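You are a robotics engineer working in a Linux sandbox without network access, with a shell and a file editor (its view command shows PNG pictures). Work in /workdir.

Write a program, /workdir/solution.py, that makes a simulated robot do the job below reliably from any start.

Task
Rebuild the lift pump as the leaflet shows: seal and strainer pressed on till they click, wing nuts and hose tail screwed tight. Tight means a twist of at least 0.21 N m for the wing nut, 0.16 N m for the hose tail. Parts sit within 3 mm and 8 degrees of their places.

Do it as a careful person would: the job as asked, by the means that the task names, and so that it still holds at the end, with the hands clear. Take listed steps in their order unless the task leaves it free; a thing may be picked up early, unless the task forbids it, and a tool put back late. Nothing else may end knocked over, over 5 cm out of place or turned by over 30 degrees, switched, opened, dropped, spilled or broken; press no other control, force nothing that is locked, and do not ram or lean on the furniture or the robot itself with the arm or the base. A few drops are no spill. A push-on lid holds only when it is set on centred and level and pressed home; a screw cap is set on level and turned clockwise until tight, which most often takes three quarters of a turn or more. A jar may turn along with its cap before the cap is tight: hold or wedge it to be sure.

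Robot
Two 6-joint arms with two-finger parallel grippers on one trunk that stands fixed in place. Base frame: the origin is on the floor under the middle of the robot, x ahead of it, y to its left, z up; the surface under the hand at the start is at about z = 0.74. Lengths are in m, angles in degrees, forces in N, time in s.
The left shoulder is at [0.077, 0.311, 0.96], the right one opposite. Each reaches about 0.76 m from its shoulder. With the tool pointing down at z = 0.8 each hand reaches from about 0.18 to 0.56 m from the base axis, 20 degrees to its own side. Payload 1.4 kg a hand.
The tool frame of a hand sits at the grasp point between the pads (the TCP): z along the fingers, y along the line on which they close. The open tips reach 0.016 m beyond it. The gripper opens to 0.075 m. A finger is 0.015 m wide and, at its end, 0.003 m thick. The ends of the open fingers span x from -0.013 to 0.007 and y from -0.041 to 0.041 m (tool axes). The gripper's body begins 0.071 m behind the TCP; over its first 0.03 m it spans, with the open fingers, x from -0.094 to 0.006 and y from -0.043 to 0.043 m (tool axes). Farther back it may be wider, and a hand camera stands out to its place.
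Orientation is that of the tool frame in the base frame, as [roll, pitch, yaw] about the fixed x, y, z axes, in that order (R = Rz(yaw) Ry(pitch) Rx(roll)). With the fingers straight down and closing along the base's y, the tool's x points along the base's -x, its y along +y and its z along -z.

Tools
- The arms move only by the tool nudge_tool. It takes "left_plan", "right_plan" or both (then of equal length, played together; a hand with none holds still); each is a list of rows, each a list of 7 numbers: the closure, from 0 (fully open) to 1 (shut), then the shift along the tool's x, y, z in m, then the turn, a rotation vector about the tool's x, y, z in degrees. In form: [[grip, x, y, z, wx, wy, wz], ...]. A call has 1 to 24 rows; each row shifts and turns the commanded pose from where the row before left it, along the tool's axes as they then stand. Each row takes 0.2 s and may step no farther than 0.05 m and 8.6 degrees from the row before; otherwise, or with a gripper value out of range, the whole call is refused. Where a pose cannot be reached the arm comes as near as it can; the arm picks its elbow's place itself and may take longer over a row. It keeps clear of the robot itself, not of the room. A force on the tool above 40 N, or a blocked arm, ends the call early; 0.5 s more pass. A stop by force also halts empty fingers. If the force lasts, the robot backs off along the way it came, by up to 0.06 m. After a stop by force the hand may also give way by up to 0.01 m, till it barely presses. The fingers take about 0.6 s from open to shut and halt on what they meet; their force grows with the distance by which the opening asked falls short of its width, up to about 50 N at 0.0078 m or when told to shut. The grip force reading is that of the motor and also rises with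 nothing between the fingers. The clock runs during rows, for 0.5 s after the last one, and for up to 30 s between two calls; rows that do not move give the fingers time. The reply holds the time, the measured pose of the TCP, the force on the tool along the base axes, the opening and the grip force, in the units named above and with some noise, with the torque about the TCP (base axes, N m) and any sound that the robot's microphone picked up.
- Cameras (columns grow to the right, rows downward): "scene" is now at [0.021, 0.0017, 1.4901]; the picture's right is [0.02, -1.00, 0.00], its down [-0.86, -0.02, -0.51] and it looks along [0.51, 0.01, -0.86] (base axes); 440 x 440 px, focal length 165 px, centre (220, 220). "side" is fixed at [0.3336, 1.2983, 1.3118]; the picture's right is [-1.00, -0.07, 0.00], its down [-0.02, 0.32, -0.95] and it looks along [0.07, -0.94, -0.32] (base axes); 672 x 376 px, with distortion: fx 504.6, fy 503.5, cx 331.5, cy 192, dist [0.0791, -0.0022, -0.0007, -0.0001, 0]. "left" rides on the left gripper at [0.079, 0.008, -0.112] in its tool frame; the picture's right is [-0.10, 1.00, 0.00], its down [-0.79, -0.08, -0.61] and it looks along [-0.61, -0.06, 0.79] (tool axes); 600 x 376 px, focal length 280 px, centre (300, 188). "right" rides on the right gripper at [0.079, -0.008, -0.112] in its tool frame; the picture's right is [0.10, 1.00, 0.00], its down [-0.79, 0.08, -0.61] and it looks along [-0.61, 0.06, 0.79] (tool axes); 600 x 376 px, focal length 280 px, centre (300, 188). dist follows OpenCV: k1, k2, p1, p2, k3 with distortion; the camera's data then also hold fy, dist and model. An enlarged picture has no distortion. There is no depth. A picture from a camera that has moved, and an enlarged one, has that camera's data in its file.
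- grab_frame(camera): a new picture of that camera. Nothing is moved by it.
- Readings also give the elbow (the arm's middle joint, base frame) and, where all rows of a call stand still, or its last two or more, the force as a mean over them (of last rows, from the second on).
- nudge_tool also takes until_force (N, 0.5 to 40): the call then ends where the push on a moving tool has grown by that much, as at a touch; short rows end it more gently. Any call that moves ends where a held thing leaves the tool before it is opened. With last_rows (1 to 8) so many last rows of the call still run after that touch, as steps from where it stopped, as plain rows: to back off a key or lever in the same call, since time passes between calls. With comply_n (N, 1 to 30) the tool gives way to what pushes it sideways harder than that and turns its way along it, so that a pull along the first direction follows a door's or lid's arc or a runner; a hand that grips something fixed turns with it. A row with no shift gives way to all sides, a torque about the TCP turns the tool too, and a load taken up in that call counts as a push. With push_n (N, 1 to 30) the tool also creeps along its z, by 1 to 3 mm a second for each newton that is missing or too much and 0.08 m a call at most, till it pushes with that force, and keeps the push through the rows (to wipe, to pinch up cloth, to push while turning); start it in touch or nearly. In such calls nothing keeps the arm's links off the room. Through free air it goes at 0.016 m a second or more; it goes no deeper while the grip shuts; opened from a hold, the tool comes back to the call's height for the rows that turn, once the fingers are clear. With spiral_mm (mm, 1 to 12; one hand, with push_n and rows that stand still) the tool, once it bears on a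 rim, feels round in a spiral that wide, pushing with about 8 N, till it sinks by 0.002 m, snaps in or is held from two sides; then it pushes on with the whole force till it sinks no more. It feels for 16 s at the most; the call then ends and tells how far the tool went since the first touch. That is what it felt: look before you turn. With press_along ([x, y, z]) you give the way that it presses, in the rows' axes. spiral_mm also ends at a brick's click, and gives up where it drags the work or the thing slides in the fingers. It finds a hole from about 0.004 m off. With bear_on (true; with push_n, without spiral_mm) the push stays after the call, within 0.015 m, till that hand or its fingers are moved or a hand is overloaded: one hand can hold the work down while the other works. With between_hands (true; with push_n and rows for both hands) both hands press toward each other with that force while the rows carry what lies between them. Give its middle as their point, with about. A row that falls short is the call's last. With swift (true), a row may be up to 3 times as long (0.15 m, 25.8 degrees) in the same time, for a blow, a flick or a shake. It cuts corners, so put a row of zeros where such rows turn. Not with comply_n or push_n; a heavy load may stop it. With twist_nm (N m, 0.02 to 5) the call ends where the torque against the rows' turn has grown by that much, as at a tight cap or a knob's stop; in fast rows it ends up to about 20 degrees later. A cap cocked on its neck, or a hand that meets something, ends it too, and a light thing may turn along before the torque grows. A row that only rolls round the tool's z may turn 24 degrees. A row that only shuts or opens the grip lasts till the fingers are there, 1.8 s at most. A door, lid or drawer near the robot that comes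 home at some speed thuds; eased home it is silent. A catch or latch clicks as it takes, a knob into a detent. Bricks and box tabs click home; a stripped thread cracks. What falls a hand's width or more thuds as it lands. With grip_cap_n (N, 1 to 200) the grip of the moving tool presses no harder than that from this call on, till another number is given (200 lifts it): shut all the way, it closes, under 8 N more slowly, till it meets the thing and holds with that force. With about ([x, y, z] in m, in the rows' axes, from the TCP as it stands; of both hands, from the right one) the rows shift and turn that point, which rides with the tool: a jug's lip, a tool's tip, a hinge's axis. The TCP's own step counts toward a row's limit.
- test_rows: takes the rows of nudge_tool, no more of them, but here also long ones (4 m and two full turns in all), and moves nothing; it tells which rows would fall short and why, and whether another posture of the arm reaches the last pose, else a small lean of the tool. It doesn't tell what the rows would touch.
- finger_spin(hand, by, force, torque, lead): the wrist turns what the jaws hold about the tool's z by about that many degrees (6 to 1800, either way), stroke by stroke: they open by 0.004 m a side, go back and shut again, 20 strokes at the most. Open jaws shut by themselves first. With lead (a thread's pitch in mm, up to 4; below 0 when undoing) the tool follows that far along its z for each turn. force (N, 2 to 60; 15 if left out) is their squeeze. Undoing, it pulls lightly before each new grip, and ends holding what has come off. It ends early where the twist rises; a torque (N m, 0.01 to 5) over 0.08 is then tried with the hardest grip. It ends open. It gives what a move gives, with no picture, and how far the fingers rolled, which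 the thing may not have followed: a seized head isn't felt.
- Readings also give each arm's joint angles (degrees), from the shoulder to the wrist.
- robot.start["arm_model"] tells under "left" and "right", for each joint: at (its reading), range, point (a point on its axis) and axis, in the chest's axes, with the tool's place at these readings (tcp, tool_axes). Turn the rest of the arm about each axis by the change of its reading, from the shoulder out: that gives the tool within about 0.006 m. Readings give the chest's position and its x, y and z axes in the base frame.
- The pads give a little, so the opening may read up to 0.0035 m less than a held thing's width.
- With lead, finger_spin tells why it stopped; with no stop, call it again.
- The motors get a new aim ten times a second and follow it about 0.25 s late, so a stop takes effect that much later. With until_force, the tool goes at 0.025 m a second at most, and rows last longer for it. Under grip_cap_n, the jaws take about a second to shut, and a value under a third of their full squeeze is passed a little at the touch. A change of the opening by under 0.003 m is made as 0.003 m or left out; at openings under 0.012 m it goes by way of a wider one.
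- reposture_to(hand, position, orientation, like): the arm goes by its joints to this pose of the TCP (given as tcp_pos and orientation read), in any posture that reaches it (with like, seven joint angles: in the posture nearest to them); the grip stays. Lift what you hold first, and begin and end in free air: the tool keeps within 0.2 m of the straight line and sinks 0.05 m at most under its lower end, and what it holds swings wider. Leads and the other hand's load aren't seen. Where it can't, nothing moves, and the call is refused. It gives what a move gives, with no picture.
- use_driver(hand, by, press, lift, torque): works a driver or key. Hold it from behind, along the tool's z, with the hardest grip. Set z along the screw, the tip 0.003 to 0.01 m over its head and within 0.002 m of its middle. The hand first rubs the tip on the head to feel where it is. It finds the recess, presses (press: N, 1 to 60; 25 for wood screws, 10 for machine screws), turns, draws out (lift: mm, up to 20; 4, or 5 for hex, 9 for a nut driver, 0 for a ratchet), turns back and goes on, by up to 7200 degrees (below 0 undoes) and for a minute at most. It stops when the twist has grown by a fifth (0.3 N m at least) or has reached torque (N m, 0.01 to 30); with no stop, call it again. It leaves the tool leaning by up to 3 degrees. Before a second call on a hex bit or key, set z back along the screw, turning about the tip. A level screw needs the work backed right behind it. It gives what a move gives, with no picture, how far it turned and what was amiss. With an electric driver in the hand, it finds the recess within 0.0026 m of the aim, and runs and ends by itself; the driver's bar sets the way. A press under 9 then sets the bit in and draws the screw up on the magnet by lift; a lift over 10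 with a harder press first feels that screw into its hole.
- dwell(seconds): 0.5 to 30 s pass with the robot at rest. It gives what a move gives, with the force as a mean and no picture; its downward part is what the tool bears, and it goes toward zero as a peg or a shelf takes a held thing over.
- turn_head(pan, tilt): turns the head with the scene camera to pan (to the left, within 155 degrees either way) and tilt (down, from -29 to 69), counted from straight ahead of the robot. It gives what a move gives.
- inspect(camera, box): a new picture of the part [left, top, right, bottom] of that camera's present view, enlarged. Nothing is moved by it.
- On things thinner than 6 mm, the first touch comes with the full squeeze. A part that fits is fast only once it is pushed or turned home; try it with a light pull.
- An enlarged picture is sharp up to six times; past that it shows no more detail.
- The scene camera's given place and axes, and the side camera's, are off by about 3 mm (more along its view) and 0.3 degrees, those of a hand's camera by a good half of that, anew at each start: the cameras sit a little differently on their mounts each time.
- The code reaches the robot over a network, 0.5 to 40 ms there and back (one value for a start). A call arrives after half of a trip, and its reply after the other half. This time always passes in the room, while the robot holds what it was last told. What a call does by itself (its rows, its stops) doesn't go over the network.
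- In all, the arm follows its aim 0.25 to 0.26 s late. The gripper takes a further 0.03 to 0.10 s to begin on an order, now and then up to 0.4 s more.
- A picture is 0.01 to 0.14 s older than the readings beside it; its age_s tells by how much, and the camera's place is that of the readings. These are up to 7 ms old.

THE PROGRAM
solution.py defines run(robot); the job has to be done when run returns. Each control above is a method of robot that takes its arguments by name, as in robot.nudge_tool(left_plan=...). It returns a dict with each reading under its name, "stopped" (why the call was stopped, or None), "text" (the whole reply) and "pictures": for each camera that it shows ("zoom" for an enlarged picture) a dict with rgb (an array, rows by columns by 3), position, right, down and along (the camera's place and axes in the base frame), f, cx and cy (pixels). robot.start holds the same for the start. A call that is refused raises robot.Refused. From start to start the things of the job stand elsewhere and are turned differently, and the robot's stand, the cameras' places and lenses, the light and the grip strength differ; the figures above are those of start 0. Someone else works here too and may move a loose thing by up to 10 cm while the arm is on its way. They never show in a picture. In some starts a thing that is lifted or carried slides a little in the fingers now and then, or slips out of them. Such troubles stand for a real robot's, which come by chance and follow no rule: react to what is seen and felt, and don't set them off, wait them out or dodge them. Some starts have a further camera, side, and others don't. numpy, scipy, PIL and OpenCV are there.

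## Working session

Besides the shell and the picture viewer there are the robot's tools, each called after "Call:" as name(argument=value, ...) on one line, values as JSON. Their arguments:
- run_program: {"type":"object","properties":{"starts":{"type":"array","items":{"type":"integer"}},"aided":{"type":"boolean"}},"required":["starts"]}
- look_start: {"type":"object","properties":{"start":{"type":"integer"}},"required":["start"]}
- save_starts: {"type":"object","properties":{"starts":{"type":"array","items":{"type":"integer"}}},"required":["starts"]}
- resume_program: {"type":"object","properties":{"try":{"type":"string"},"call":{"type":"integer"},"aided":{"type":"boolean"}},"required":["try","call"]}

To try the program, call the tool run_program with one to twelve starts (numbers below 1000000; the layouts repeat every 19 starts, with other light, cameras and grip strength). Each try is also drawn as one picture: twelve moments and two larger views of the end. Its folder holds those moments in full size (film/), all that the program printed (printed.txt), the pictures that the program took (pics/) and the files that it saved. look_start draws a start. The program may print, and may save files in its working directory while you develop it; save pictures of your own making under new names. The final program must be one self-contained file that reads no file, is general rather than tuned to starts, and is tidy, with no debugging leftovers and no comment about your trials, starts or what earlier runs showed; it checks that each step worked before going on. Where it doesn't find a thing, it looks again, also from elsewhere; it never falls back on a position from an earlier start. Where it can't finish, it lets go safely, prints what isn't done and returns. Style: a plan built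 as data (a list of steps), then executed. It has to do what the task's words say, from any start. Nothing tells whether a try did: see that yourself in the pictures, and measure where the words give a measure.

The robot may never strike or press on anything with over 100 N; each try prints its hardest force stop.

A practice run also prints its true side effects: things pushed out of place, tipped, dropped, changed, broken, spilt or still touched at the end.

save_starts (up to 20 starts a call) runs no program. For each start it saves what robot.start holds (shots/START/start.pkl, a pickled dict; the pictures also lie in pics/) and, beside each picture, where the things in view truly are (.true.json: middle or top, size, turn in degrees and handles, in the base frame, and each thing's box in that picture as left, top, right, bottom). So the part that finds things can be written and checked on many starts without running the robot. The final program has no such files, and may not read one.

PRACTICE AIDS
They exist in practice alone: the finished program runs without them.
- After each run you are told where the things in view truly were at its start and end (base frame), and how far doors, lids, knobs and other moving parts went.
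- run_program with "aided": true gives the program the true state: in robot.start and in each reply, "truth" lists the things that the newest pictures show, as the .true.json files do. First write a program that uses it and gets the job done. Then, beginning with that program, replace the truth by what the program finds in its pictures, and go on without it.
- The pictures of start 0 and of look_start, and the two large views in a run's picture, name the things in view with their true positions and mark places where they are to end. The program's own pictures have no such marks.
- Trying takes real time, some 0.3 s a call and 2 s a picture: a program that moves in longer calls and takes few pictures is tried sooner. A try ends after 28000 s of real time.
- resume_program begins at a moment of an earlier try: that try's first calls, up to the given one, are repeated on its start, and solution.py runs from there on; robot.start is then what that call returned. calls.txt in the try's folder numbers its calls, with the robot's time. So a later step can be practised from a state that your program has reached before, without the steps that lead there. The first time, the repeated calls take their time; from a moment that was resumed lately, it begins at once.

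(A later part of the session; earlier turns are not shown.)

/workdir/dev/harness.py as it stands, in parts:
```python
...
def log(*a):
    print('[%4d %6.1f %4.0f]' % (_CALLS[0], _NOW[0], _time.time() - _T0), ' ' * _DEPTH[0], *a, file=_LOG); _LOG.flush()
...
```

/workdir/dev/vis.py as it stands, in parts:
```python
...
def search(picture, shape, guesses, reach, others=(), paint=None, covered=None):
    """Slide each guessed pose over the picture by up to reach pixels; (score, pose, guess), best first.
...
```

View /workdir/pics/m.png

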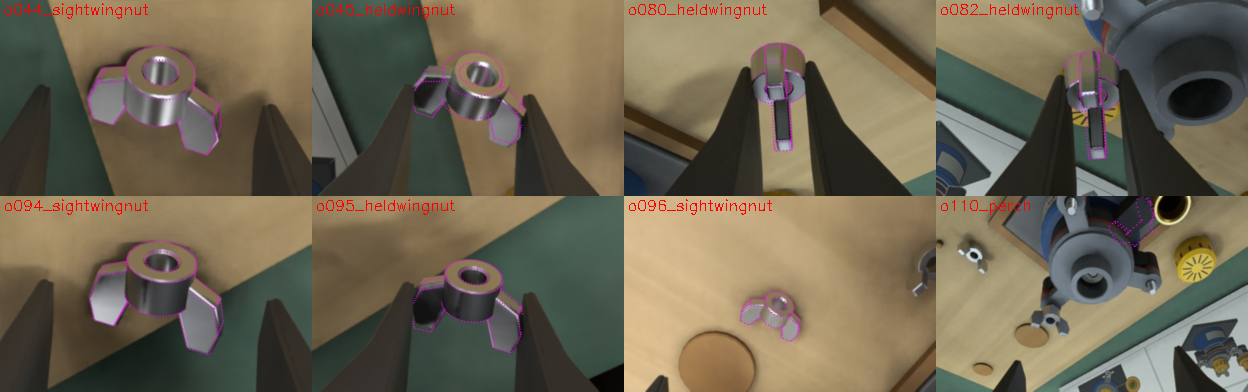

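```bash
cd /workdir && cat > t75.py <<'E'
import re,glob,numpy as np,sys
rows=[]
for d in sorted(glob.glob('runs/0[234]*_start*')):
    if int(d[5:8])<int(sys.argv[1]): continue
    try: L=open(d+'/log.txt').read().split('\n')
    except: continue
    for i,l in enumerate(L):
        if 'set down wing nut' in l and ' tilt 0 ' in l:
            j=max(k for k in range(i) if 'SET DOWN' in L[k])
            if 'held True' not in L[j-1]: continue
            t0=int(re.search(r'world .* tilt (\d+)',L[j-1])[1])
            ch=[x for x in L[:j] if ' choose ' in x][-1]; g=int(re.search(r'tilt (-?\d+)',ch)[1])
            tr=[x for x in L[j:i] if 'travel' in x][0]; s=int(re.search(r'tilt (-?\d+)',tr)[1])
            nx=[x for x in L[i:i+12] if 'sight ' in x]
            out=re.search(r'sight (\w+) .* tilt (\d+)',nx[0]).groups() if nx else None
            rows.append((abs(t0-abs(s-g)),t0,g,s,out,d[5:]))
rows.sort(key=lambda r:r[0])
import collections
B=collections.defaultdict(lambda:[0,0])
for r in rows:
    ok=r[4] and r[4][0]=='True' and int(r[4][1])<20
    B[r[0]//5*5][0 if ok else 1]+=1
    if not ok or r[0]>20: print(r)
print(dict(B))
E
python3 t75.py 28
```

```text
(8, 89, 51, -30, ('False', '0'), '031_start36')
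(21, 91, 35, -35, ('True', '1'), '036_start41')
(21, 90, 49, -20, ('True', '0'), '036_start51')
(23, 115, 57, -35, ('True', '0'), '043_start62')
(24, 116, 57, -35, ('True', '1'), '032_start42')
(24, 91, -12, 55, ('True', '0'), '036_start40')
(25, 118, -38, 55, ('True', '0'), '043_start62')
(26, 89, -8, 55, ('True', '0'), '036_start47')
(26, 90, 29, -35, ('True', '0'), '036_start51')
(28, 108, 50, -30, ('True', '0'), '029_start54')
(33, 92, -4, 55, ('True', '0'), '032_start50')
(34, 92, -3, 55, ('True', '0'), '031_start26')
(35, 90, 0, 55, ('True', '0'), '028_start17')
(36, 91, 0, 55, ('True', '0'), '029_start38')
(36, 91, 0, 55, ('True', '1'), '029_start54')
(36, 116, 45, -35, ('True', '0'), '031_start26')
(36, 90, 19, -35, ('True', '1'), '036_start43')
(41, 90, 6, 55, ('True', '119'), '043_start62')
{0: [12, 0], 5: [21, 1], 10: [19, 0], 15: [10, 0], 20: [7, 0], 25: [4, 0], 30: [2, 0], 35: [5, 0], 40: [0, 1]}
```

```bash
cd /workdir && ls dev && wc -l dev/{geo,vis,kin,models,arm,plan,find,job,head,full}.py && cat dev/plan.py
```

```text
arm.py
base0.py
dog.py
e1.py
e2.py
e3.py
e4.py
e5.py
e6.py
ed.py
find.py
full.py
geo.py
harness.py
head.py
job.py
kin.py
kin_old.py
m_parts.py
m_pump.py
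models.py
mont.py
off.py
off_old.py
plan.py
sc.py
t60.py
t61.py
t62.py
truth.py
vis.py
vis_old.py
vis_v2.py
vw.py
x1.py
x10.py
x11.py
x12.py
x13.py
x2.py
x20.py
x21.py
x22.py
x23.py
x24.py
x25.py
x3.py
x4.py
x5.py
x6.py
x7.py
x8.py
x9.py
xlib.py
   243 dev/geo.py
   189 dev/vis.py
    77 dev/kin.py
   184 dev/models.py
   237 dev/arm.py
   347 dev/plan.py
   213 dev/find.py
   646 dev/job.py
     7 dev/head.py
     2 dev/full.py
  2145 total


# ---------------------------------------------------------------- the bench, and ways to move things on it

HOVER = 45.0
DETOUR = 12.0
TURNING_ELBOW = 54.0


class Thing:
    """A part at a pose: on the bench, or (with its grasp) in the frame of the tool that holds it."""

    def __init__(self, part, T, grasp=None):
        self.part, self.T, self.grasp = part, T, grasp

    @property
    def middle(self):
        return apply(self.T, self.part.middle)

    @property
    def height(self):
        """Of its foot over the board."""
        return self.T[2, 3] - BOARD_TOP

    @property
    def crown(self):
        """Some points just over it."""
        P = apply(self.T, self.part.points)
        return P[P[:, 2] > P[:, 2].min() + 2][::len(P) // 25 + 1] + 2 * EZ


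def relief(reach):
    """Charts round the board's middle, a mm to the cell: the height of the ground, and how far it is flat."""
    P = grid(range(-reach, reach + 1), range(-reach, reach + 1), [0])[:, :, 0]
    height = np.full(P.shape[:2], TABLE_TOP)
    for solid in BOARD.solids + POSTS.solids + PUMP.solids[:5]:
        corners = solid.edges(1e4 * EX, 2.0)[0]
        (left, front, _), (right, back, top) = corners.min(0) - 1, corners.max(0)
        near = (P[..., 0] >= left) & (P[..., 0] <= right + 1) & (P[..., 1] >= front) & (P[..., 1] <= back + 1)
        near[near] = solid.distance(P[near] + (top - 0.1) * EZ) < 0
        height[near] = np.maximum(height[near], BOARD_TOP + top)
    return height, ndimage.distance_transform_edt(ndimage.maximum_filter(height, 3) == height)


class Bench:
    """Where the kit, the leaflet, the parts and the clutter are."""

    CELL = 5
    MAP = grid(range(130, 801, CELL), range(-480, 481, CELL), [TABLE_TOP])[:, :, 0]
    HEIGHT, FLAT = relief(360)

    def __init__(self, board):
        self.board, self.leaflet, self.loose, self.built, self.mishaps = board, None, [], [], []
        self.table_tint = np.zeros(2)
        self.table, self.open_ground = np.ones(self.MAP.shape[:2]), np.full(self.MAP.shape[:2], 999.0)

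    def map_table(self, picture):
        """Find the table's front edge, and the clutter: whatever large thing hides the table, kit and leaflet apart."""
        P = self.MAP.reshape(-1, 3)
        tint = picture.tint(picture.sample(picture.project(self.MAP)))
        kit = picture.hidden(P - EZ, [(KIT, self.board), (LEAFLET, self.leaflet)]).reshape(tint.shape[:2])
        beside = ndimage.distance_transform_edt(~kit) * self.CELL
        self.table_tint = np.median(tint[(beside > 15) & (beside < 50)], 0)
        clear = (beside < 12) | (norm(tint - self.table_tint) < 0.13)
        table = np.maximum.accumulate(ndimage.binary_opening(clear, iterations=2), axis=0)
        covered = ndimage.binary_closing(np.pad(table & ~clear, 3, 'edge'))[3:-3, 3:-3]
        core = ndimage.distance_transform_edt(covered) * self.CELL > 42
        if core.any():
            away, nearest = ndimage.distance_transform_edt(~core, return_indices=True)
            alike = norm(tint - ndimage.median_filter(tint, (9, 9, 1))[tuple(nearest)]) < 0.2
            clutter = ndimage.binary_dilation(covered & (away * self.CELL < 47), iterations=8, mask=covered & alike)
            self.open_ground = (ndimage.distance_transform_edt(~clutter) - ndimage.distance_transform_edt(clutter)) * self.CELL
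        unseen = picture.hidden(P, [(STAND, np.eye(4))]).reshape(table.shape).any(1).sum() + 4
        table[:unseen] = table[unseen]
        self.table = ndimage.median_filter(table.astype(float), (1, 21))

    def look_up(self, chart, P, **options):
        return ndimage.map_coordinates(chart, (P - self.MAP[0, 0])[:, :2].T / self.CELL, order=1, **options)

    def on_table(self, P):
        return self.look_up(self.table, P) > 0.5

    def from_clutter(self, P):
        """How far the places under the points P are from the foot of the clutter."""
        return self.look_up(self.open_ground, P, mode='nearest')

    def scenery(self):
        """The shapes, with their poses, that stand in the way of a view, the pump apart."""
        return [(STAND, np.eye(4)), (LEAFLET, self.leaflet)] + [(thing.part.shape, thing.T) for thing in self.built]

    def unseen(self, P, eye):
        """Which of the points P cannot be seen from eye."""
        return np.any([shape.hides(P, eye, at) for shape, at in [(KIT, self.board), *self.scenery()]], 0)

    def move_board(self, board):
        for thing in self.built:
            thing.T = board @ inv(self.board) @ thing.T
        self.board = board

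    def ground(self, P, chart=HEIGHT):
        """Height of the table, the board or what is fixed on it (or what else is charted), under the points P."""
        cells = apply(inv(self.board), np.atleast_2d(P))[:, :2].T + len(chart) // 2
        return ndimage.map_coordinates(chart, cells, order=0, mode='nearest')

    def is_flat(self, P, radius):
        return self.ground(P, self.FLAT) > radius

    def gaps(self, P, r=0.0, things=()):
        """The gaps between balls of radius r at P and the table, the kit or the things."""
        gaps = P[:, 2] - TABLE_TOP
        low = P[:, 2] - r < BOARD_TOP + 35
        shapes = [(BOARD, self.board, low), (POSTS, self.board, low),
                  (PUMP, self.board, norm(P - apply(self.board, 40 * EZ)) - r < 115)]
        shapes += [(thing.part.shape, thing.T, norm(P - thing.middle) - r < thing.part.radius + 25) for thing in things]
        for shape, at, near in shapes:
            if near.any():
                gaps[near] = np.minimum(gaps[near], shape.distance(apply(inv(at), P[near])))
        return gaps - r

    def clearance(self, arm, balls, T, but=None):
        """The least gap between balls on the arm's tool at T and anything else; clutter is taken to rise like a steep heap.

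        The robot shuns its own stand by the joints' readings, so that gap is also reckoned by them.
        """
        P, r = apply(T, balls[:, :3]), balls[:, 3]
        stand = (STAND.distance(P) - r).min()
        if stand < 30 and np.isfinite(q := arm.rough_joints(T)).all():
            stand = min(stand, (STAND.distance(apply(arm.chain.forward(q), balls[:, :3])) - r).min() - 4)
        clutter = 0.55 * (P[:, 2] - TABLE_TOP) + 0.84 * self.from_clutter(P)
        turret = norm(P[:, :2] - arm.chain.base[:2, 3]) - 65
        shunned = np.min([clutter, turret, LEAFLET.distance(apply(inv(self.leaflet), P))], 0) - r - 5
        return min(stand, shunned.min(), self.gaps(P, r, [thing for thing in self.loose + self.built if thing is not but]).min())

    def route(self, arm, goal, balls):
        """Joint angles from where the arm is to goal: lifted at the shoulder, and kept off the stand, as far as is needed."""
        ends = [(T[:3, 3], self.clearance(arm, balls, T)) for T in (arm.tool(), arm.tool(goal))]

        def exits(q):
            out = arm.rough_joints(shifted(arm.tool(q), (30, 0, 15)))
            return [q, out] if arm.tool(q)[0, 3] < 290 and arm.chain.leeway(out) > 0 else [q]

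        def spare(path):
            """The least gap along the path, counted from the one wanted; and the least gap itself."""
            poses = [arm.tool(q) for a, b in zip([arm.q, *path], path) for q in np.linspace(a, b, int(norm(b - a) / 5) + 2)[1:]]
            gaps = np.array([self.clearance(arm, balls, T) for T in poses])
            wanted = [min(22, *[room + 0.25 * norm(T[:3, 3] - end) for end, room in ends]) for T in poses]
            return (gaps - wanted).min(), gaps.min()

        tried = []
        for lift, first, last in itertools.product(np.outer((0, 3, 6, 10, 15, 21, 28), np.eye(6)[1]), exits(arm.q), exits(goal)):
            corners = [arm.q, first, first - lift, last - lift, last, goal]
            path = [b for a, b in zip(corners, corners[1:]) if (a != b).any()] or [goal]
            tried.append((spare(path), path))
            if tried[-1][0][0] > -2:
                return path
        (_, least), path = max(tried, key=lambda way: sum(way[0]))
        if least < min(0, *[room for _, room in ends]) - 8:
            raise Trouble('no free way for the arm')
        return path

    def effort(self, arm, T):
        """How awkward tool poses are for the arm, or like ones that went wrong; infinite where out of reach."""
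        q = arm.rough_joints(T)
        leeway = np.minimum(arm.chain.leeway(q), arm.chain.leeway(arm.rough_joints(pose(HOVER * EZ) @ T)))
        tilt = tool_tilt(T)
        cost = (((tilt - 15) / 22) ** 2 + (T[..., 2, 1] / 0.15) ** 2 + (np.maximum(0, 20 - leeway) / 8) ** 2
                + (q[..., 5] / 70) ** 2 + ((q[..., 4] - 90) / 40) ** 2)
        for bad in self.mishaps:
            cost = cost + 4 * np.exp(-(norm(T[..., :3, 3] - bad[:3, 3]) / 60) ** 2 - (turn_between(T, bad) / 25) ** 2)
        return np.where((leeway > 4) & (np.abs(T[..., 2, 1]) < 0.6) & (tilt > -45) & (tilt < 80), cost, np.inf)

    def free_places(self, radius):
        """Flat spots where a thing of that radius can be set down."""
        P = grid(range(250, 521, 25), range(-225, 226, 25), [0]).reshape(-1, 3)
        P[:, 2] = self.ground(P)
        free = self.is_flat(P, radius + 8) & self.on_table(P - (radius + 50) * EX) & (self.from_clutter(P) > radius + 60)
        free &= LEAFLET.distance(apply(inv(self.leaflet), P)) > radius + 70
        for thing in [*self.loose, Thing(COVER, self.board)]:
            free &= norm((P - thing.middle)[:, :2]) > radius + thing.part.radius + 25
        return P[free]


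def tool_tilt(T):
    return np.degrees(np.arctan2(-T[..., 2, 0], -T[..., 2, 2]))


def turn_between(T, other):
    return np.degrees(np.arccos(np.clip(((T[..., :3, :3] * other[:3, :3]).sum((-1, -2)) - 1) / 2, -1, 1)))


def plainly_blocked(T):
    """For an array of tool poses: whether the hand is in the table, or its body in the robot's stand."""
    blocked = (T[..., 2, :3] @ HAND_CORNERS.T).min(-1) + T[..., 2, 3] < TABLE_TOP - 1
    for *centre, r in hand_balls(0)[hand_balls(0)[:, 3] >= 10]:
        blocked |= STAND.distance((T @ [*centre, 1]).reshape(-1, 4)[:, :3]).reshape(blocked.shape) < r - 1
    return blocked


def cheapest(costs, count=400):
    """Indices of the finite costs, from the lowest up."""
    order = np.argsort(costs, axis=None)[:count]
    return [np.unravel_index(k, costs.shape) for k in order if np.isfinite(costs.flat[k])]


def release_opening(grasp):
    return grasp.width + 7


ROUND = np.array([spin(a) for a in range(0, 360, 15)])
SET_DOWN_TILTS = np.arange(-35, 66, 5)
Move = collections.namedtuple('Move', 'arm grasp start opening direct cost')


def set_down_costs(part, G):
    """For each of the tool poses G in the part's frame: what it costs to set the part down at each tool tilt."""
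    ups = np.array([tool_pose((0, 0, 0), 0, tilt)[2, :3] for tilt in SET_DOWN_TILTS])
    up = np.einsum('gij,tj->gti', G[:, :3, :3], ups)
    room = (up * G[:, None, :3, 3]).sum(-1) + (ups @ HAND_CORNERS.T).min(-1) - (up @ part.points[::3].T).min(-1)
    return np.where(room > -1, part.upset(up) + 0.5 * np.maximum(0, 3 - room) ** 2, np.inf)


def grasp_table(part, grasps):
    """The grasps, their poses, and for each what it costs to set the part down and take it anew."""
    G = np.array([grasp.T for grasp in grasps])
    return grasps, G, DETOUR + (set_down_costs(part, G) + ((SET_DOWN_TILTS - 15) / 22) ** 2).min(1)


@functools.lru_cache(None)
def exact_grasps(part):
    return grasp_table(part, [grasp for grasp in part.grasps if grasp.fits()])


def rough_grasps(thing):
    """Pinches from any side, good enough to carry a thing out of a tight spot."""
    grasps, P = [], apply(thing.T, thing.part.points)
    for yaw in range(0, 360, 12):
        extent = P @ polar(1, yaw + 90)
        a, b = P[extent > extent.max() - 1].mean(0), P[extent < extent.min() + 1].mean(0)
        width, contact = min(round(np.ptp(extent)), 59), 0.4 * (a - b) @ thing.T[:3, :3]
        grasps += [Grasp(thing.part, inv(thing.T) @ tool_pose((a + b) / 2, yaw, tilt), width, contact, *spot)
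                   for tilt in (-30, -20, -10, -5, 0, 10, 20, 35, 50) for spot in PAD_SPOTS[1:]]
    return grasp_table(thing.part, grasps)


def choose(bench, arms, goal, screwed, thing, near=None, rough=False, tries=4000):
    """The easiest Move, if any: take thing so that it fits on goal, and turns there if screwed, or to set it down better."""
    part = thing.part
    grasps, G, detour = rough_grasps(thing) if rough else exact_grasps(part)
    starts = thing.T @ part.spins[:1 if rough else None, None] @ G
    ends = goal @ (ROUND if screwed else part.spins)[:, None] @ G
    margins = np.array([grasp.margin for grasp in grasps])
    take = np.array([bench.effort(arm, starts) for arm in arms]) + (8 - margins) ** 2 / 9 + 2 * np.maximum(2.5 - margins, 0) ** 2
    askew = np.abs(np.array([grasp.contact for grasp in grasps]) @ thing.T[2, :3])
    take += askew * ((tool_tilt(starts) - 7) / 33) ** 4
    take[:, plainly_blocked(pose(EZ) @ starts)] = np.inf
    if near is not None:
        take += turn_between(starts, near) / 20
    put = np.array([bench.effort(arm, ends) for arm in arms]) + (np.inf if rough else 0)
    if screwed:
        put[:, np.abs(tool_tilt(ends) - 28) > 25] = np.inf
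        put[np.array([arm.rough_joints(ends)[..., 2] for arm in arms]) < TURNING_ELBOW] = np.inf
        narrow, wide = (ndimage.maximum_filter1d(put, count, axis=1, mode='wrap') for count in (5, 7))
        put = (put + np.minimum(wide, narrow + 8)) / 2
    openings, crown = {}, thing.crown

    def cramp(arm, T, opening):
        room = bench.clearance(arm, hand_balls(opening), T, thing)
        return np.inf if room < -1 else 1.5 * max(0, 2.5 - room) ** 2

    def weigh(costs, key, T, width, spares):
        """Once for each pose, choose the fingers' opening and add what lack of room or of sight costs; whether nothing was added."""
        if key in openings:
            return True
        arm = arms[key[1]]
        least = cost = cramp(arm, T, width + 2)
        for spare in spares if np.isfinite(least) else ():
            wide = max(least, cramp(arm, T, width + spare)) + (spares[0] - spare) ** 2 / 20
            if key not in openings or wide < cost:
                openings[key], cost = width + spare, wide
            if cost == least:
                break
        if costs is take and np.isfinite(cost):
            cost += 6 * bench.unseen(crown, (shifted(T, HOVER * EZ) @ arm.lens)[:3, 3]).mean()
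        costs[key[1:]] += cost
        return not cost

    for _ in range(tries):
        total = take + np.minimum(put.min(1), detour)[:, None]
        a, s, g = np.unravel_index(total.argmin(), total.shape)
        grasp, e = grasps[g], put[a, :, g].argmin()
        direct = put[a, e, g] < detour[g]
        if not np.isfinite(total[a, s, g]):
            return None
        if (weigh(take, ('take', a, s, g), shifted(starts[s, g], 3 * EZ), grasp.width, (16, 10, 6))
                and (not direct or weigh(put, ('put', a, e, g), ends[e, g], grasp.width, (7,)))):
            return Move(arms[a], grasp, starts[s, g], openings['take', a, s, g], direct, total[a, s, g])


def next_move(*situation, **options):
    """What choose() gives, or a rough Move where that is much easier."""
    move = choose(*situation, **options)
    if move is None or move.cost > 40:
        rough = choose(*situation, rough=True, **options)
        if rough and (move is None or rough.cost + 5 < move.cost):
            return rough
    return move


def set_down_pose(bench, arm, outlook):
    """A tool pose at which what the arm holds can be let go on a free spot, so that the next Move, outlook(thing), is easy."""
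    held, places = arm.held, bench.free_places(arm.held.part.radius)
    ahead = bearing(np.array([380, 0, 0]) - arm.chain.base[:3, 3])
    remote = norm((places[:, :2] - (370, 0)) / (80, 150))[:, None] ** 2
    best, best_pose = np.inf, None
    for yaw in range(-120, 121, 30):
        turns = [tool_pose((0, 0, 0), ahead + yaw, tilt) @ held.T for tilt in SET_DOWN_TILTS]
        T = np.array([held.part.standing(turn[:3, :3]) @ inv(held.T) for turn in turns])
        T = np.array([pose(place) @ T for place in places]).reshape(-1, *T.shape)
        costs = bench.effort(arm, T) + set_down_costs(held.part, inv(held.T)[None])[0] + remote
        for k in cheapest(costs, 150):
            if costs[k] > best:
                break
            if (bench.clearance(arm, hand_balls(held.grasp.width + 16), T[k]) > -1
                    and bench.clearance(arm, hand_balls(FULL_OPENING), shifted(T[k], 20 * EZ)) > 12):
                move = outlook(Thing(held.part, held.part.settled(T[k] @ held.T)))
                total = costs[k] + (move.cost if move else 99)
                if total < best:
                    best, best_pose = total, T[k]
                break
    if best_pose is None:
        raise Trouble('there is no place to set the %s down' % held.part.name)
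    return best_pose


def free_turn(bench, arm, seat, hold, opening):
    """The widest range of yaws, (low, high), through which the tool can go at seat @ spin(yaw) @ hold."""
    yaws = np.arange(-180, 180, 5) + bearing(seat[:3, 3] - arm.chain.base[:3, 3]) - bearing(np.cross((seat @ hold)[:3, 1], EZ))
    T = seat @ np.array([spin(yaw) for yaw in yaws]) @ hold
    q, above = arm.rough_joints(T), arm.rough_joints(pose(30 * EZ) @ T)
    free = (np.minimum(arm.chain.leeway(q), arm.chain.leeway(above)) > 4) & (q[:, 2] > TURNING_ELBOW)
    for k in np.flatnonzero(free):
        free[k] = bench.clearance(arm, hand_balls(opening), T[k]) > 0.5
    runs, count = ndimage.label(free)
    if not count:
        return 0.0, 0.0
    yaws = yaws[runs == 1 + np.bincount(runs)[1:].argmax()]
    return yaws[0], yaws[-1]
```

```bash
cd /workdir && sed -n 1,420p dev/job.py
```

```text
# ---------------------------------------------------------------- the plan

# Heights of the part's foot over the board: where it first meets the pump (entry), below which it is surely on
# (caught), where the hand lets go (release) and where it ends (seat). push: the force with which it is borne down
# while still held; press: the fingertips' opening to press it home with; click: it has to click; twist: the least
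# torque at which it is tight; over: the parts that it shuts in, which are looked at once more before it goes on.
Step = collections.namedtuple('Step', 'part place entry caught release seat push press click twist over',
                              defaults=(0, 0, False, 0, ()))

PLAN = [
    Step(SEAL, (0, 0), 79, 76, 61, 56.4, press=12, click=True),
    Step(IMPELLER, (0, 0), 79, 76.5, 66, 64.7, push=27, press=9),
    Step(GASKET, (0, 0), STUD_TOP, 81, 69, 66.2),
    Step(COVER, (0, 0), STUD_TOP, 81, 71, 70, over=(IMPELLER, GASKET)),
    Step(NUT, polar(STUD_CIRCLE, STUDS[0])[:2], STUD_TOP, 84.8, 83.5, 76.5, twist=0.21, over=(COVER,)),
    Step(NUT, polar(STUD_CIRCLE, STUDS[1])[:2], STUD_TOP, 84.8, 83.5, 76.5, twist=0.21),
    Step(NUT, polar(STUD_CIRCLE, STUDS[2])[:2], STUD_TOP, 84.8, 83.5, 76.5, twist=0.21),
    Step(STRAINER, (0, 0), 93.5, 90.5, 85.5, 83.5, press=8, click=True),
    Step(POPPET, OUTLET, 84.1, 80, 66, 60),
    Step(TAIL, OUTLET, 98, 83.4, 82, 76.4, twist=0.16, over=(POPPET,)),
]

TRIES = 12
TURNING_OPENING = 42


# ---------------------------------------------------------------- moving and looking

class Crew:
    """Both arms and the cameras at the bench."""

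    def __init__(self, robot):
        self.robot, self.arms = robot, [Arm(robot, hand) for hand in ('left', 'right')]
        self.bench = self.scene_fix = self.scene_eye = None
        self.todo, self.begun, self.runners_up = list(PLAN), False, []

    def balls(self, arm):
        balls = hand_balls(round(arm.opening))
        if arm.held:
            points = apply(arm.held.T, arm.held.part.points[::5])
            balls = np.vstack([balls, np.c_[points, np.zeros(len(points))]])
        return balls

    def parking(self, arm):
        side = np.sign(arm.chain.base[1, 3])
        return tool_pose((290, side * 370, 985), side * 17, 15)

    def is_parked(self, arm):
        return norm(gap(arm.tool(), self.parking(arm))) < 30

    def park(self, *arms):
        for arm in arms:
            if not self.is_parked(arm):
                self.swing(arm, self.parking(arm))

    def swing(self, arm, T):
        """Take the hand to T through free air; the turret arrives slowly, for it has play."""
        arm.regain()
        goal = arm.joints(T)
        short = np.eye(6)[0] * np.clip(goal[0] - arm.q[0], -1, 1)
        way = self.bench.route(arm, goal - short, self.balls(arm)) if self.bench else [goal - short]
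        arm.follow([*way, goal - short, goal - short / 2, goal])

    def travel(self, arm, T):
        self.park(*[other for other in self.arms if other is not arm])
        try:
            self.swing(arm, T)
        except Trouble:
            self.bench.mishaps.append(T)
            raise

    def rise(self, arm, opening=None):
        """Go straight up, letting go first if an opening is given."""
        if opening:
            arm.held = None
            arm.grip(opening)
        arm.regain()
        above = shifted(arm.tool(), (HOVER - 5) * EZ)
        if arm.held and STAND.distance(apply(above @ arm.held.T, arm.held.part.points)).min() < 12:
            above = shifted(above, 15 * EX)
        if arm.chain.leeway(arm.rough_joints(above)) > 0:
            arm.glide(above)
        else:
            arm.follow([arm.q - 5 * np.eye(6)[1]])

    def occluders(self, arm):
        """What may hide things from the arm's camera."""
        tool = arm.tool()
        others = [(hand_shape(arm.opening), tool), *self.bench.scenery()]
        return others + ([(arm.held.part.shape, tool @ arm.held.T)] if arm.held else [])

    def sight_kit(self, arm, wide=False):
        """Correct the arm's idea of its place by a look at the pump, and if wide at the whole board."""
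        pump = apply(self.bench.board, 45 * EZ)
        pictures = [arm.look()] if wide else []
        if not wide or pictures[0].contains(pump, 30):
            pictures.append(arm.look(pump, 75))
        return arm.learn(pictures, KIT, self.bench.board, arm.camera, self.occluders(arm))

    def viewpoint(self, arm, point, yaw, tilt, distance):
        """The tool pose from which the camera sees point just beyond the fingertips."""
        camera = tool_pose((0, 0, 0), yaw, tilt) @ arm.lens
        return tool_pose(point - distance * camera[:3, :3] @ unit(np.array([0, -0.33, 1])) - camera[:3, 3], yaw, tilt)

    def calibrate(self, arm):
        """Learn where the arm's camera and fingers truly are, from the fingers and the pump as it sees them."""
        target = apply(self.bench.board, 50 * EZ)
        ahead = bearing(target - arm.chain.base[:3, 3])
        side, good = np.sign(arm.chain.base[1, 3]), 0
        for turn, tilt, distance in [(0, 15, 270), (-50, 30, 240), (0, 45, 260), (55, 15, 230), (-85, -5, 240),
                                     (20, 30, 250), (-25, 20, 250)]:
            views = [self.viewpoint(arm, target, ahead + side * turn * (1 - tame), tilt + (40 - tilt) * tame, distance)
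                     for tame in (0, 0.2, 0.4, 0.6)]
            views = [T for T in views if arm.chain.leeway(arm.rough_joints(T)) > 2 and self.bench.clearance(arm, self.balls(arm), T) > 20]
            if not views:
                continue
            self.travel(arm, views[0])
            if not good:
                arm.learn([arm.look(apply(arm.tool(), (0, 0, 2)), 36)], open_fingers(), np.eye(4), arm.mount)
            good += self.sight_kit(arm, wide=True)
            if good == 4:
                break
        if good < 3:
            raise Trouble('the %s camera does not find the pump' % arm.hand)
        arm.wood = wood_colour(arm.look(), self.bench.board, self.occluders(arm))

    def go_and_see(self, points):
        """Bring a hand's camera to where it has a clear view of the points; that arm, or None."""
        bench, point, points = self.bench, points.mean(0), points[::len(points) // 40 + 1]
        views = [(arm, self.viewpoint(arm, point, bearing(point - arm.chain.base[:3, 3]) + turn, tilt, 215 + back), back)
                 for arm in self.arms for turn in range(-120, 121, 20) for tilt in range(-20, 61, 10) for back in (0, 35, 70)]
        costs = np.array([bench.effort(arm, T) + tool_tilt(T) / 15 + self.is_parked(arm) + back / 12 for arm, T, back in views])
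        least, best = np.inf, None
        for k, in cheapest(costs, len(costs)):
            if costs[k] > least:
                break
            arm, T, _ = views[k]
            hidden = bench.unseen(points, (T @ arm.lens)[:3, 3]).mean()
            cost = costs[k] + 15 * hidden + 60 * hidden ** 3
            if cost < least and bench.clearance(arm, hand_balls(FULL_OPENING), T) > 15:
                least, best = cost, (arm, T)
        if best:
            arm, T = best
            if arm.opening < FULL_OPENING - 20:
                arm.grip(FULL_OPENING)
            self.travel(arm, T)
            return arm

    def survey(self):
        """Find the kit, the clutter and the parts that are still loose with the scene camera."""
        self.park(*self.arms)
        picture, bench = overview(self.robot), self.bench
        if bench:
            picture.at = self.scene_fix @ picture.at
        others = [(thing.part.shape, thing.T) for thing in bench.built] if bench else []
        seen = find_board(picture, others)
        board = pose((*seen[:2, 3], BOARD_TOP)) @ spin(bearing(seen[:3, 0]))
        if not bench:
            bench, self.scene_fix = Bench(board), board @ inv(seen)
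            picture.at = self.scene_fix @ picture.at
        elif norm(gap(bench.board, board) * (1, 1, 0, 0, 0, 4)) > 2.5:
            bench.move_board(board)
        leaflet = find_leaflet(picture, bench.board)
        if leaflet is None and bench.leaflet is None:
            raise Trouble('the leaflet is not to be seen')
        bench.leaflet = bench.leaflet if leaflet is None else leaflet
        picture.wood = wood_colour(picture, bench.board)
        bench.map_table(picture)
        others = [(PUMP, bench.board), *bench.scenery()]
        self.bench, self.scene_eye, bench.loose, self.runners_up = bench, picture.at[:3, 3], [], []
        for part in PARTS:
            count = sum(step.part is part for step in self.todo)
            if count:
                pixels = blobs(bench, picture, part, others)[:count + 2]
                found = [Thing(part, sighting.T) for sighting in spot(bench, picture, part, others, pixels)]
                bench.loose += found[:count]
                self.runners_up += found[count:]
                others += [(part.shape, thing.T) for thing in found[:count]]

    def sight(self, arm, thing, reach, anyhow=False):
        """Find a loose thing anew within reach of its place: lying much as it did, or else anyhow."""
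        bench, part = self.bench, thing.part
        picture, others = arm.look(thing.middle, part.radius + reach), self.occluders(arm) + [(PUMP, bench.board)]
        found = [identify(bench, picture, part, [thing.T], min(reach, 10), others)]
        if anyhow:
            pixels = sorted(blobs(bench, picture, part, others)[:3], key=lambda uv: norm(uv - picture.project(thing.middle)))
            found += spot(bench, picture, part, others, pixels[:1])
        colourless = part is NUT or thing.height > 50
        found[0].sure |= colourless and found[0].share > 0.3
        best = max(found, key=lambda sighting: sighting.score)
        if anyhow and not best.sure and best.overlap > 0.4:
            guesses = [turned(sighting.T, apply(sighting.T, part.middle), polar(lean, a))
                       for sighting in found for lean in (12, 24, 36) for a in range(0, 360, 30)]
            best = identify(bench, picture, part, guesses, 10, others, leaning=True)
        if best.sure:
            thing.T = read_marks(picture, part, best.T) if anyhow else best.T
        return best.sure

    def sight_held(self, arm, slack=1.0):
        """Measure how the held part sits between the fingers, slack scaling how far it may have slid; whether it is seen."""
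        held = arm.held
        if arm.opening < 3:
            raise Trouble('the %s is not in the hand' % held.part.name)
        picture = arm.look(apply(arm.tool(), held.middle), held.part.radius + 8).but(at=arm.mount())
        spot, lever = held.grasp.spot, np.eye(6)
        lever[:3, 3:] = np.radians(np.cross(np.eye(3), held.T[:3, 3] - spot)).T
        for slack in (slack, 4):
            doubt = spread((slack, 0.5, slack), (2, 3 * slack, 2)) + spread(0, (0, 0, 3 * slack), held.T[:3, :3])
            swings = np.arange(-2, 3) * 3 * slack if held.part.period > 15 else [0]
            guesses = [turned(held.T, spot, held.T[:3, 2] * a + EY * b) for a in swings for b in np.arange(-1, 2) * 4 * slack]
            result = trace(picture, held.part, guesses, 2 * slack, lever @ doubt @ lever.T, [(hand_shape(arm.opening), np.eye(4))])
            if result.share > 0.3:
                held.T = result.T
                return True
        return False

    def sweep(self):
        """Pictures of the whole table by the hands' cameras, with the arm; first of what the scene camera cannot see."""
        bench = self.bench
        P = bench.MAP[4::2, ::2].reshape(-1, 3)
        P = P[bench.on_table(P) & (bench.from_clutter(P) > 0) & (P[:, 0] < 720)]
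        P[:, 2] = bench.ground(P) + 5
        P = P[~LEAFLET.hides(P, self.scene_eye, bench.leaflet) & (bench.gaps(P) > 4)]
        patch = norm(P[:, None] - grid(range(185, 700, 120), range(-420, 421, 140), [TABLE_TOP]).reshape(-1, 3)).argmin(1)
        urge = bench.unseen(P, self.scene_eye) * np.exp(-(P[:, 1] / 400) ** 2) + 0.02
        for _ in range(36):
            group = patch == np.bincount(patch, urge).argmax()
            if urge[group].sum() < 0.3:
                return
            group &= urge > urge[group].max() / 3
            urge[group] /= 4
            try:
                arm = self.go_and_see(P[group])
            except Trouble:
                continue
            if arm:
                picture = arm.look(P[group].mean(0), 110)
                near = picture.contains(P, 25) & (norm(P - picture.at[:3, 3]) < 340)
                urge[near & ~picture.hidden(P, self.occluders(arm) + [(PUMP, bench.board)])] = 0
                yield arm, picture

    def candidates(self, part):
        """Things that may be the part: those known, those in a new overview, then what a hand's camera turns up.

        That camera goes over the table, and at last over the pump.
        """
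        bench = self.bench
        yield from [thing for thing in bench.loose if thing.part is part][:1]
        self.survey()
        yield from [thing for thing in bench.loose + self.runners_up if thing.part is part]
        for arm, picture in self.sweep():
            others = self.occluders(arm) + [(PUMP, bench.board)] + [(thing.part.shape, thing.T) for thing in bench.loose]
            for sighting in spot(bench, picture, part, others, blobs(bench, picture, part, others)[:2]):
                if sighting.merit > 0.6:
                    yield Thing(part, sighting.T)
        top = bench.board @ pose(78 * EZ)
        if arm := self.go_and_see(Thing(COVER, top).crown):
            self.sight_kit(arm)
            picture, hand = arm.look(top[:3, 3], part.radius + 50), self.occluders(arm)[:1]
            yield from [Thing(part, result.T) for result in perches(bench, picture, part, top[:3, 3], hand)[:1]]

    def locate(self, part):
        """A loose part of that kind, seen from close by."""
        bench = self.bench
        for thing in self.candidates(part):
            bench.loose = [other for other in bench.loose if other is not thing]
            arm = self.go_and_see(thing.crown)
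            if not arm:
                continue
            self.sight_kit(arm, wide=True)
            if self.sight(arm, thing, 28, anyhow=True):
                bench.loose = [thing] + [other for other in bench.loose if norm(other.middle - thing.middle) > 12]
                return thing
            bench.mishaps.append(arm.tool())
        raise Trouble('no %s is to be found' % part.name)


# ---------------------------------------------------------------- the assembly

class Job(Crew):
    def seat(self, step, height=None):
        return self.bench.board @ pose((*step.place, height or step.seat))

    def errand(self, part):
        """What the planner needs to know of the part's next step."""
        step = next(step for step in self.todo if step.part is part)
        return self.bench, self.arms, self.seat(step, step.release), bool(step.twist)

    def reach_for(self, thing):
        """Bring an open hand over the thing, ready for the Move that is returned."""
        move = next_move(*self.errand(thing.part), thing)
        for _ in range(4):
            if not move:
                raise Trouble('the %s cannot be got at' % thing.part.name)
            move.arm.grip(move.opening)
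            self.travel(move.arm, shifted(move.start, HOVER * EZ))
            if self.bench.unseen(thing.crown, move.arm.camera()[:3, 3]).mean() > 0.5:
                self.sight_kit(move.arm, wide=True)
            elif not (self.sight(move.arm, thing, 8) or self.sight(move.arm, thing, 20, anyhow=True)):
                self.bench.mishaps.append(move.start)
                raise Trouble('the %s is not where it was' % thing.part.name)
            old, move = move, next_move(*self.errand(thing.part), thing, near=move.start)
            if move and move.arm is old.arm and norm(gap(old.start, move.start)) < 20:
                if abs(move.opening - old.opening) > 2:
                    move.arm.grip(move.opening)
                return move
        raise Trouble('the place of the %s stays in doubt' % thing.part.name)

    def take(self, thing, move):
        """Grip the thing from the hover above it and lift it; whether it is seen to sit well in the hand.

        One that is only to be set down better is taken gently, with the fingertips on the ground if that is near.
        """
        arm, grasp, planned = move.arm, move.grasp, thing.middle
        self.bench.mishaps.append(move.start)
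        start = shifted(move.start, (0 if move.direct else 3) * EZ)
        arm.glide(shifted(start, 22 * EZ))
        arm.glide(start, step=8)
        self.sight(arm, thing, 4)
        start = shifted(start, np.clip(thing.middle - planned, -4, 4))
        if norm(gap(arm.tool(), start)[:3]) > 1.5:
            arm.glide(start)
        if not move.direct:
            arm.lower(arm.tool()[2, 3] - start[2, 3] + 5)
        arm.grip(0, HARD if move.direct else 18)
        if arm.opening < 3:
            raise Trouble('the fingers missed the %s' % thing.part.name)
        T = inv(grasp.T) if -6 < arm.opening - grasp.width < 4 else thing.part.pinched(inv(grasp.T), arm.opening)
        arm.held = Thing(thing.part, inv(grasp.T) if T is None else T, grasp)
        self.bench.loose.remove(thing)
        self.rise(arm)
        if not self.sight_held(arm, 2) or T is None:
            return False
        self.bench.mishaps.pop()
        return True

    def set_down(self, arm):
        """Put what the arm holds on a free spot."""
        held = arm.held
        T = set_down_pose(self.bench, arm, functools.partial(choose, *self.errand(held.part), tries=200))
        self.travel(arm, shifted(T, 25 * EZ))
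        self.sight_kit(arm, wide=True)
        arm.glide(T, step=6)
        arm.lower(2)
        arm.relax()
        self.bench.loose.insert(0, Thing(held.part, held.part.settled(T @ held.T)))
        self.rise(arm, min(held.grasp.width + 16, FULL_OPENING))

    def fitting_pose(self, arm, step, like=None):
        """The tool pose at which the held part is on its place, to be let go: one near like, or the best; or None."""
        held, seat = arm.held, self.seat(step, step.release)
        spins = np.array([spin(a) for a in range(0, 360, 2)]) if step.twist or held.part.period == 15 else held.part.spins
        T = seat @ spins @ inv(held.T)
        if like is not None:
            return T[turn_between(T, like).argmin()]
        opening = release_opening(held.grasp)
        if step.twist:
            low, high = free_turn(self.bench, arm, seat, inv(held.T), opening)
            return seat @ spin(high - 5) @ inv(held.T) if high - low > 50 else None
        for k in cheapest(self.bench.effort(arm, T)):
            if self.bench.clearance(arm, hand_balls(opening), T[k]) > -1:
                return T[k]

    def feel_in(self, arm, T):
        """Lower the tool past T, stirring it if it is held up on a rim; whether it got there."""
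        arm.lower(arm.tool()[2, 3] - T[2, 3] + 3.5)
        for radius in (4, 6, 8):
            over = arm.tool()[2, 3] - T[2, 3]
            if over < 0:
                break
            ring = [arm.joints(shifted(T, polar(radius, a, over))) + arm.lead(-2.5 * EZ) for a in range(0, 451, 45)]
            arm.run([*ring, arm.joints(shifted(T, -5 * EZ))])
        return arm.tool()[2, 3] < T[2, 3]

    def bear_down(self, arm, most, done):
        """Push straight down, ever harder, till done() or up to the force most."""
        with contextlib.suppress(Stopped):
            for force in range(most % 5 + 5, most + 1, 5):
                arm.run([arm.q + arm.lead(-force * EZ)], 0.4)
                if done():
                    break
        arm.relax()

    def check_under(self, arm, step):
        """Look whether the parts that the step shuts in are still home; the step of one that is not is to be done again."""
        for earlier in [earlier for earlier in PLAN if earlier.part in step.over]:
            self.bench.built = [thing for thing in self.bench.built if thing.part is not earlier.part]
            self.todo.insert(0, earlier)
            self.tick_off(self.find_on_seat(arm, earlier))

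    def put_on(self, arm, step):
        """Put the held part on its place and let go; False if it is held so that it cannot go there."""
        def at(height):
            return shifted(T, (height - step.release) * EZ)

        for _ in range(4):
            T = self.fitting_pose(arm, step)
            if T is None:
                return False
            self.travel(arm, at(step.entry + 22))
            self.begun = True
            self.check_under(arm, step)
            for height in (step.entry + 9, step.entry + 3):
                self.sight_kit(arm)
                if not self.sight_held(arm):
                    raise Trouble('the %s sits oddly in the hand' % step.part.name)
                T = self.fitting_pose(arm, step, like=T)
                (arm.glide if height > step.entry + 5 else arm.settle)(at(height))
            if self.feel_in(arm, at(step.caught)) and (not step.twist or self.start_thread(arm, step, T)):
                break
            self.rise(arm)
        else:
            raise Trouble('the %s does not go on' % step.part.name)
        if step.push:
            self.bear_down(arm, step.push, lambda: arm.tool()[2, 3] < at(step.seat - 3)[2, 3])
        elif not step.twist:
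            arm.lower(arm.tool(arm.aim)[2, 3] - T[2, 3] + 3)
        self.rise(arm, release_opening(arm.held.grasp))
```

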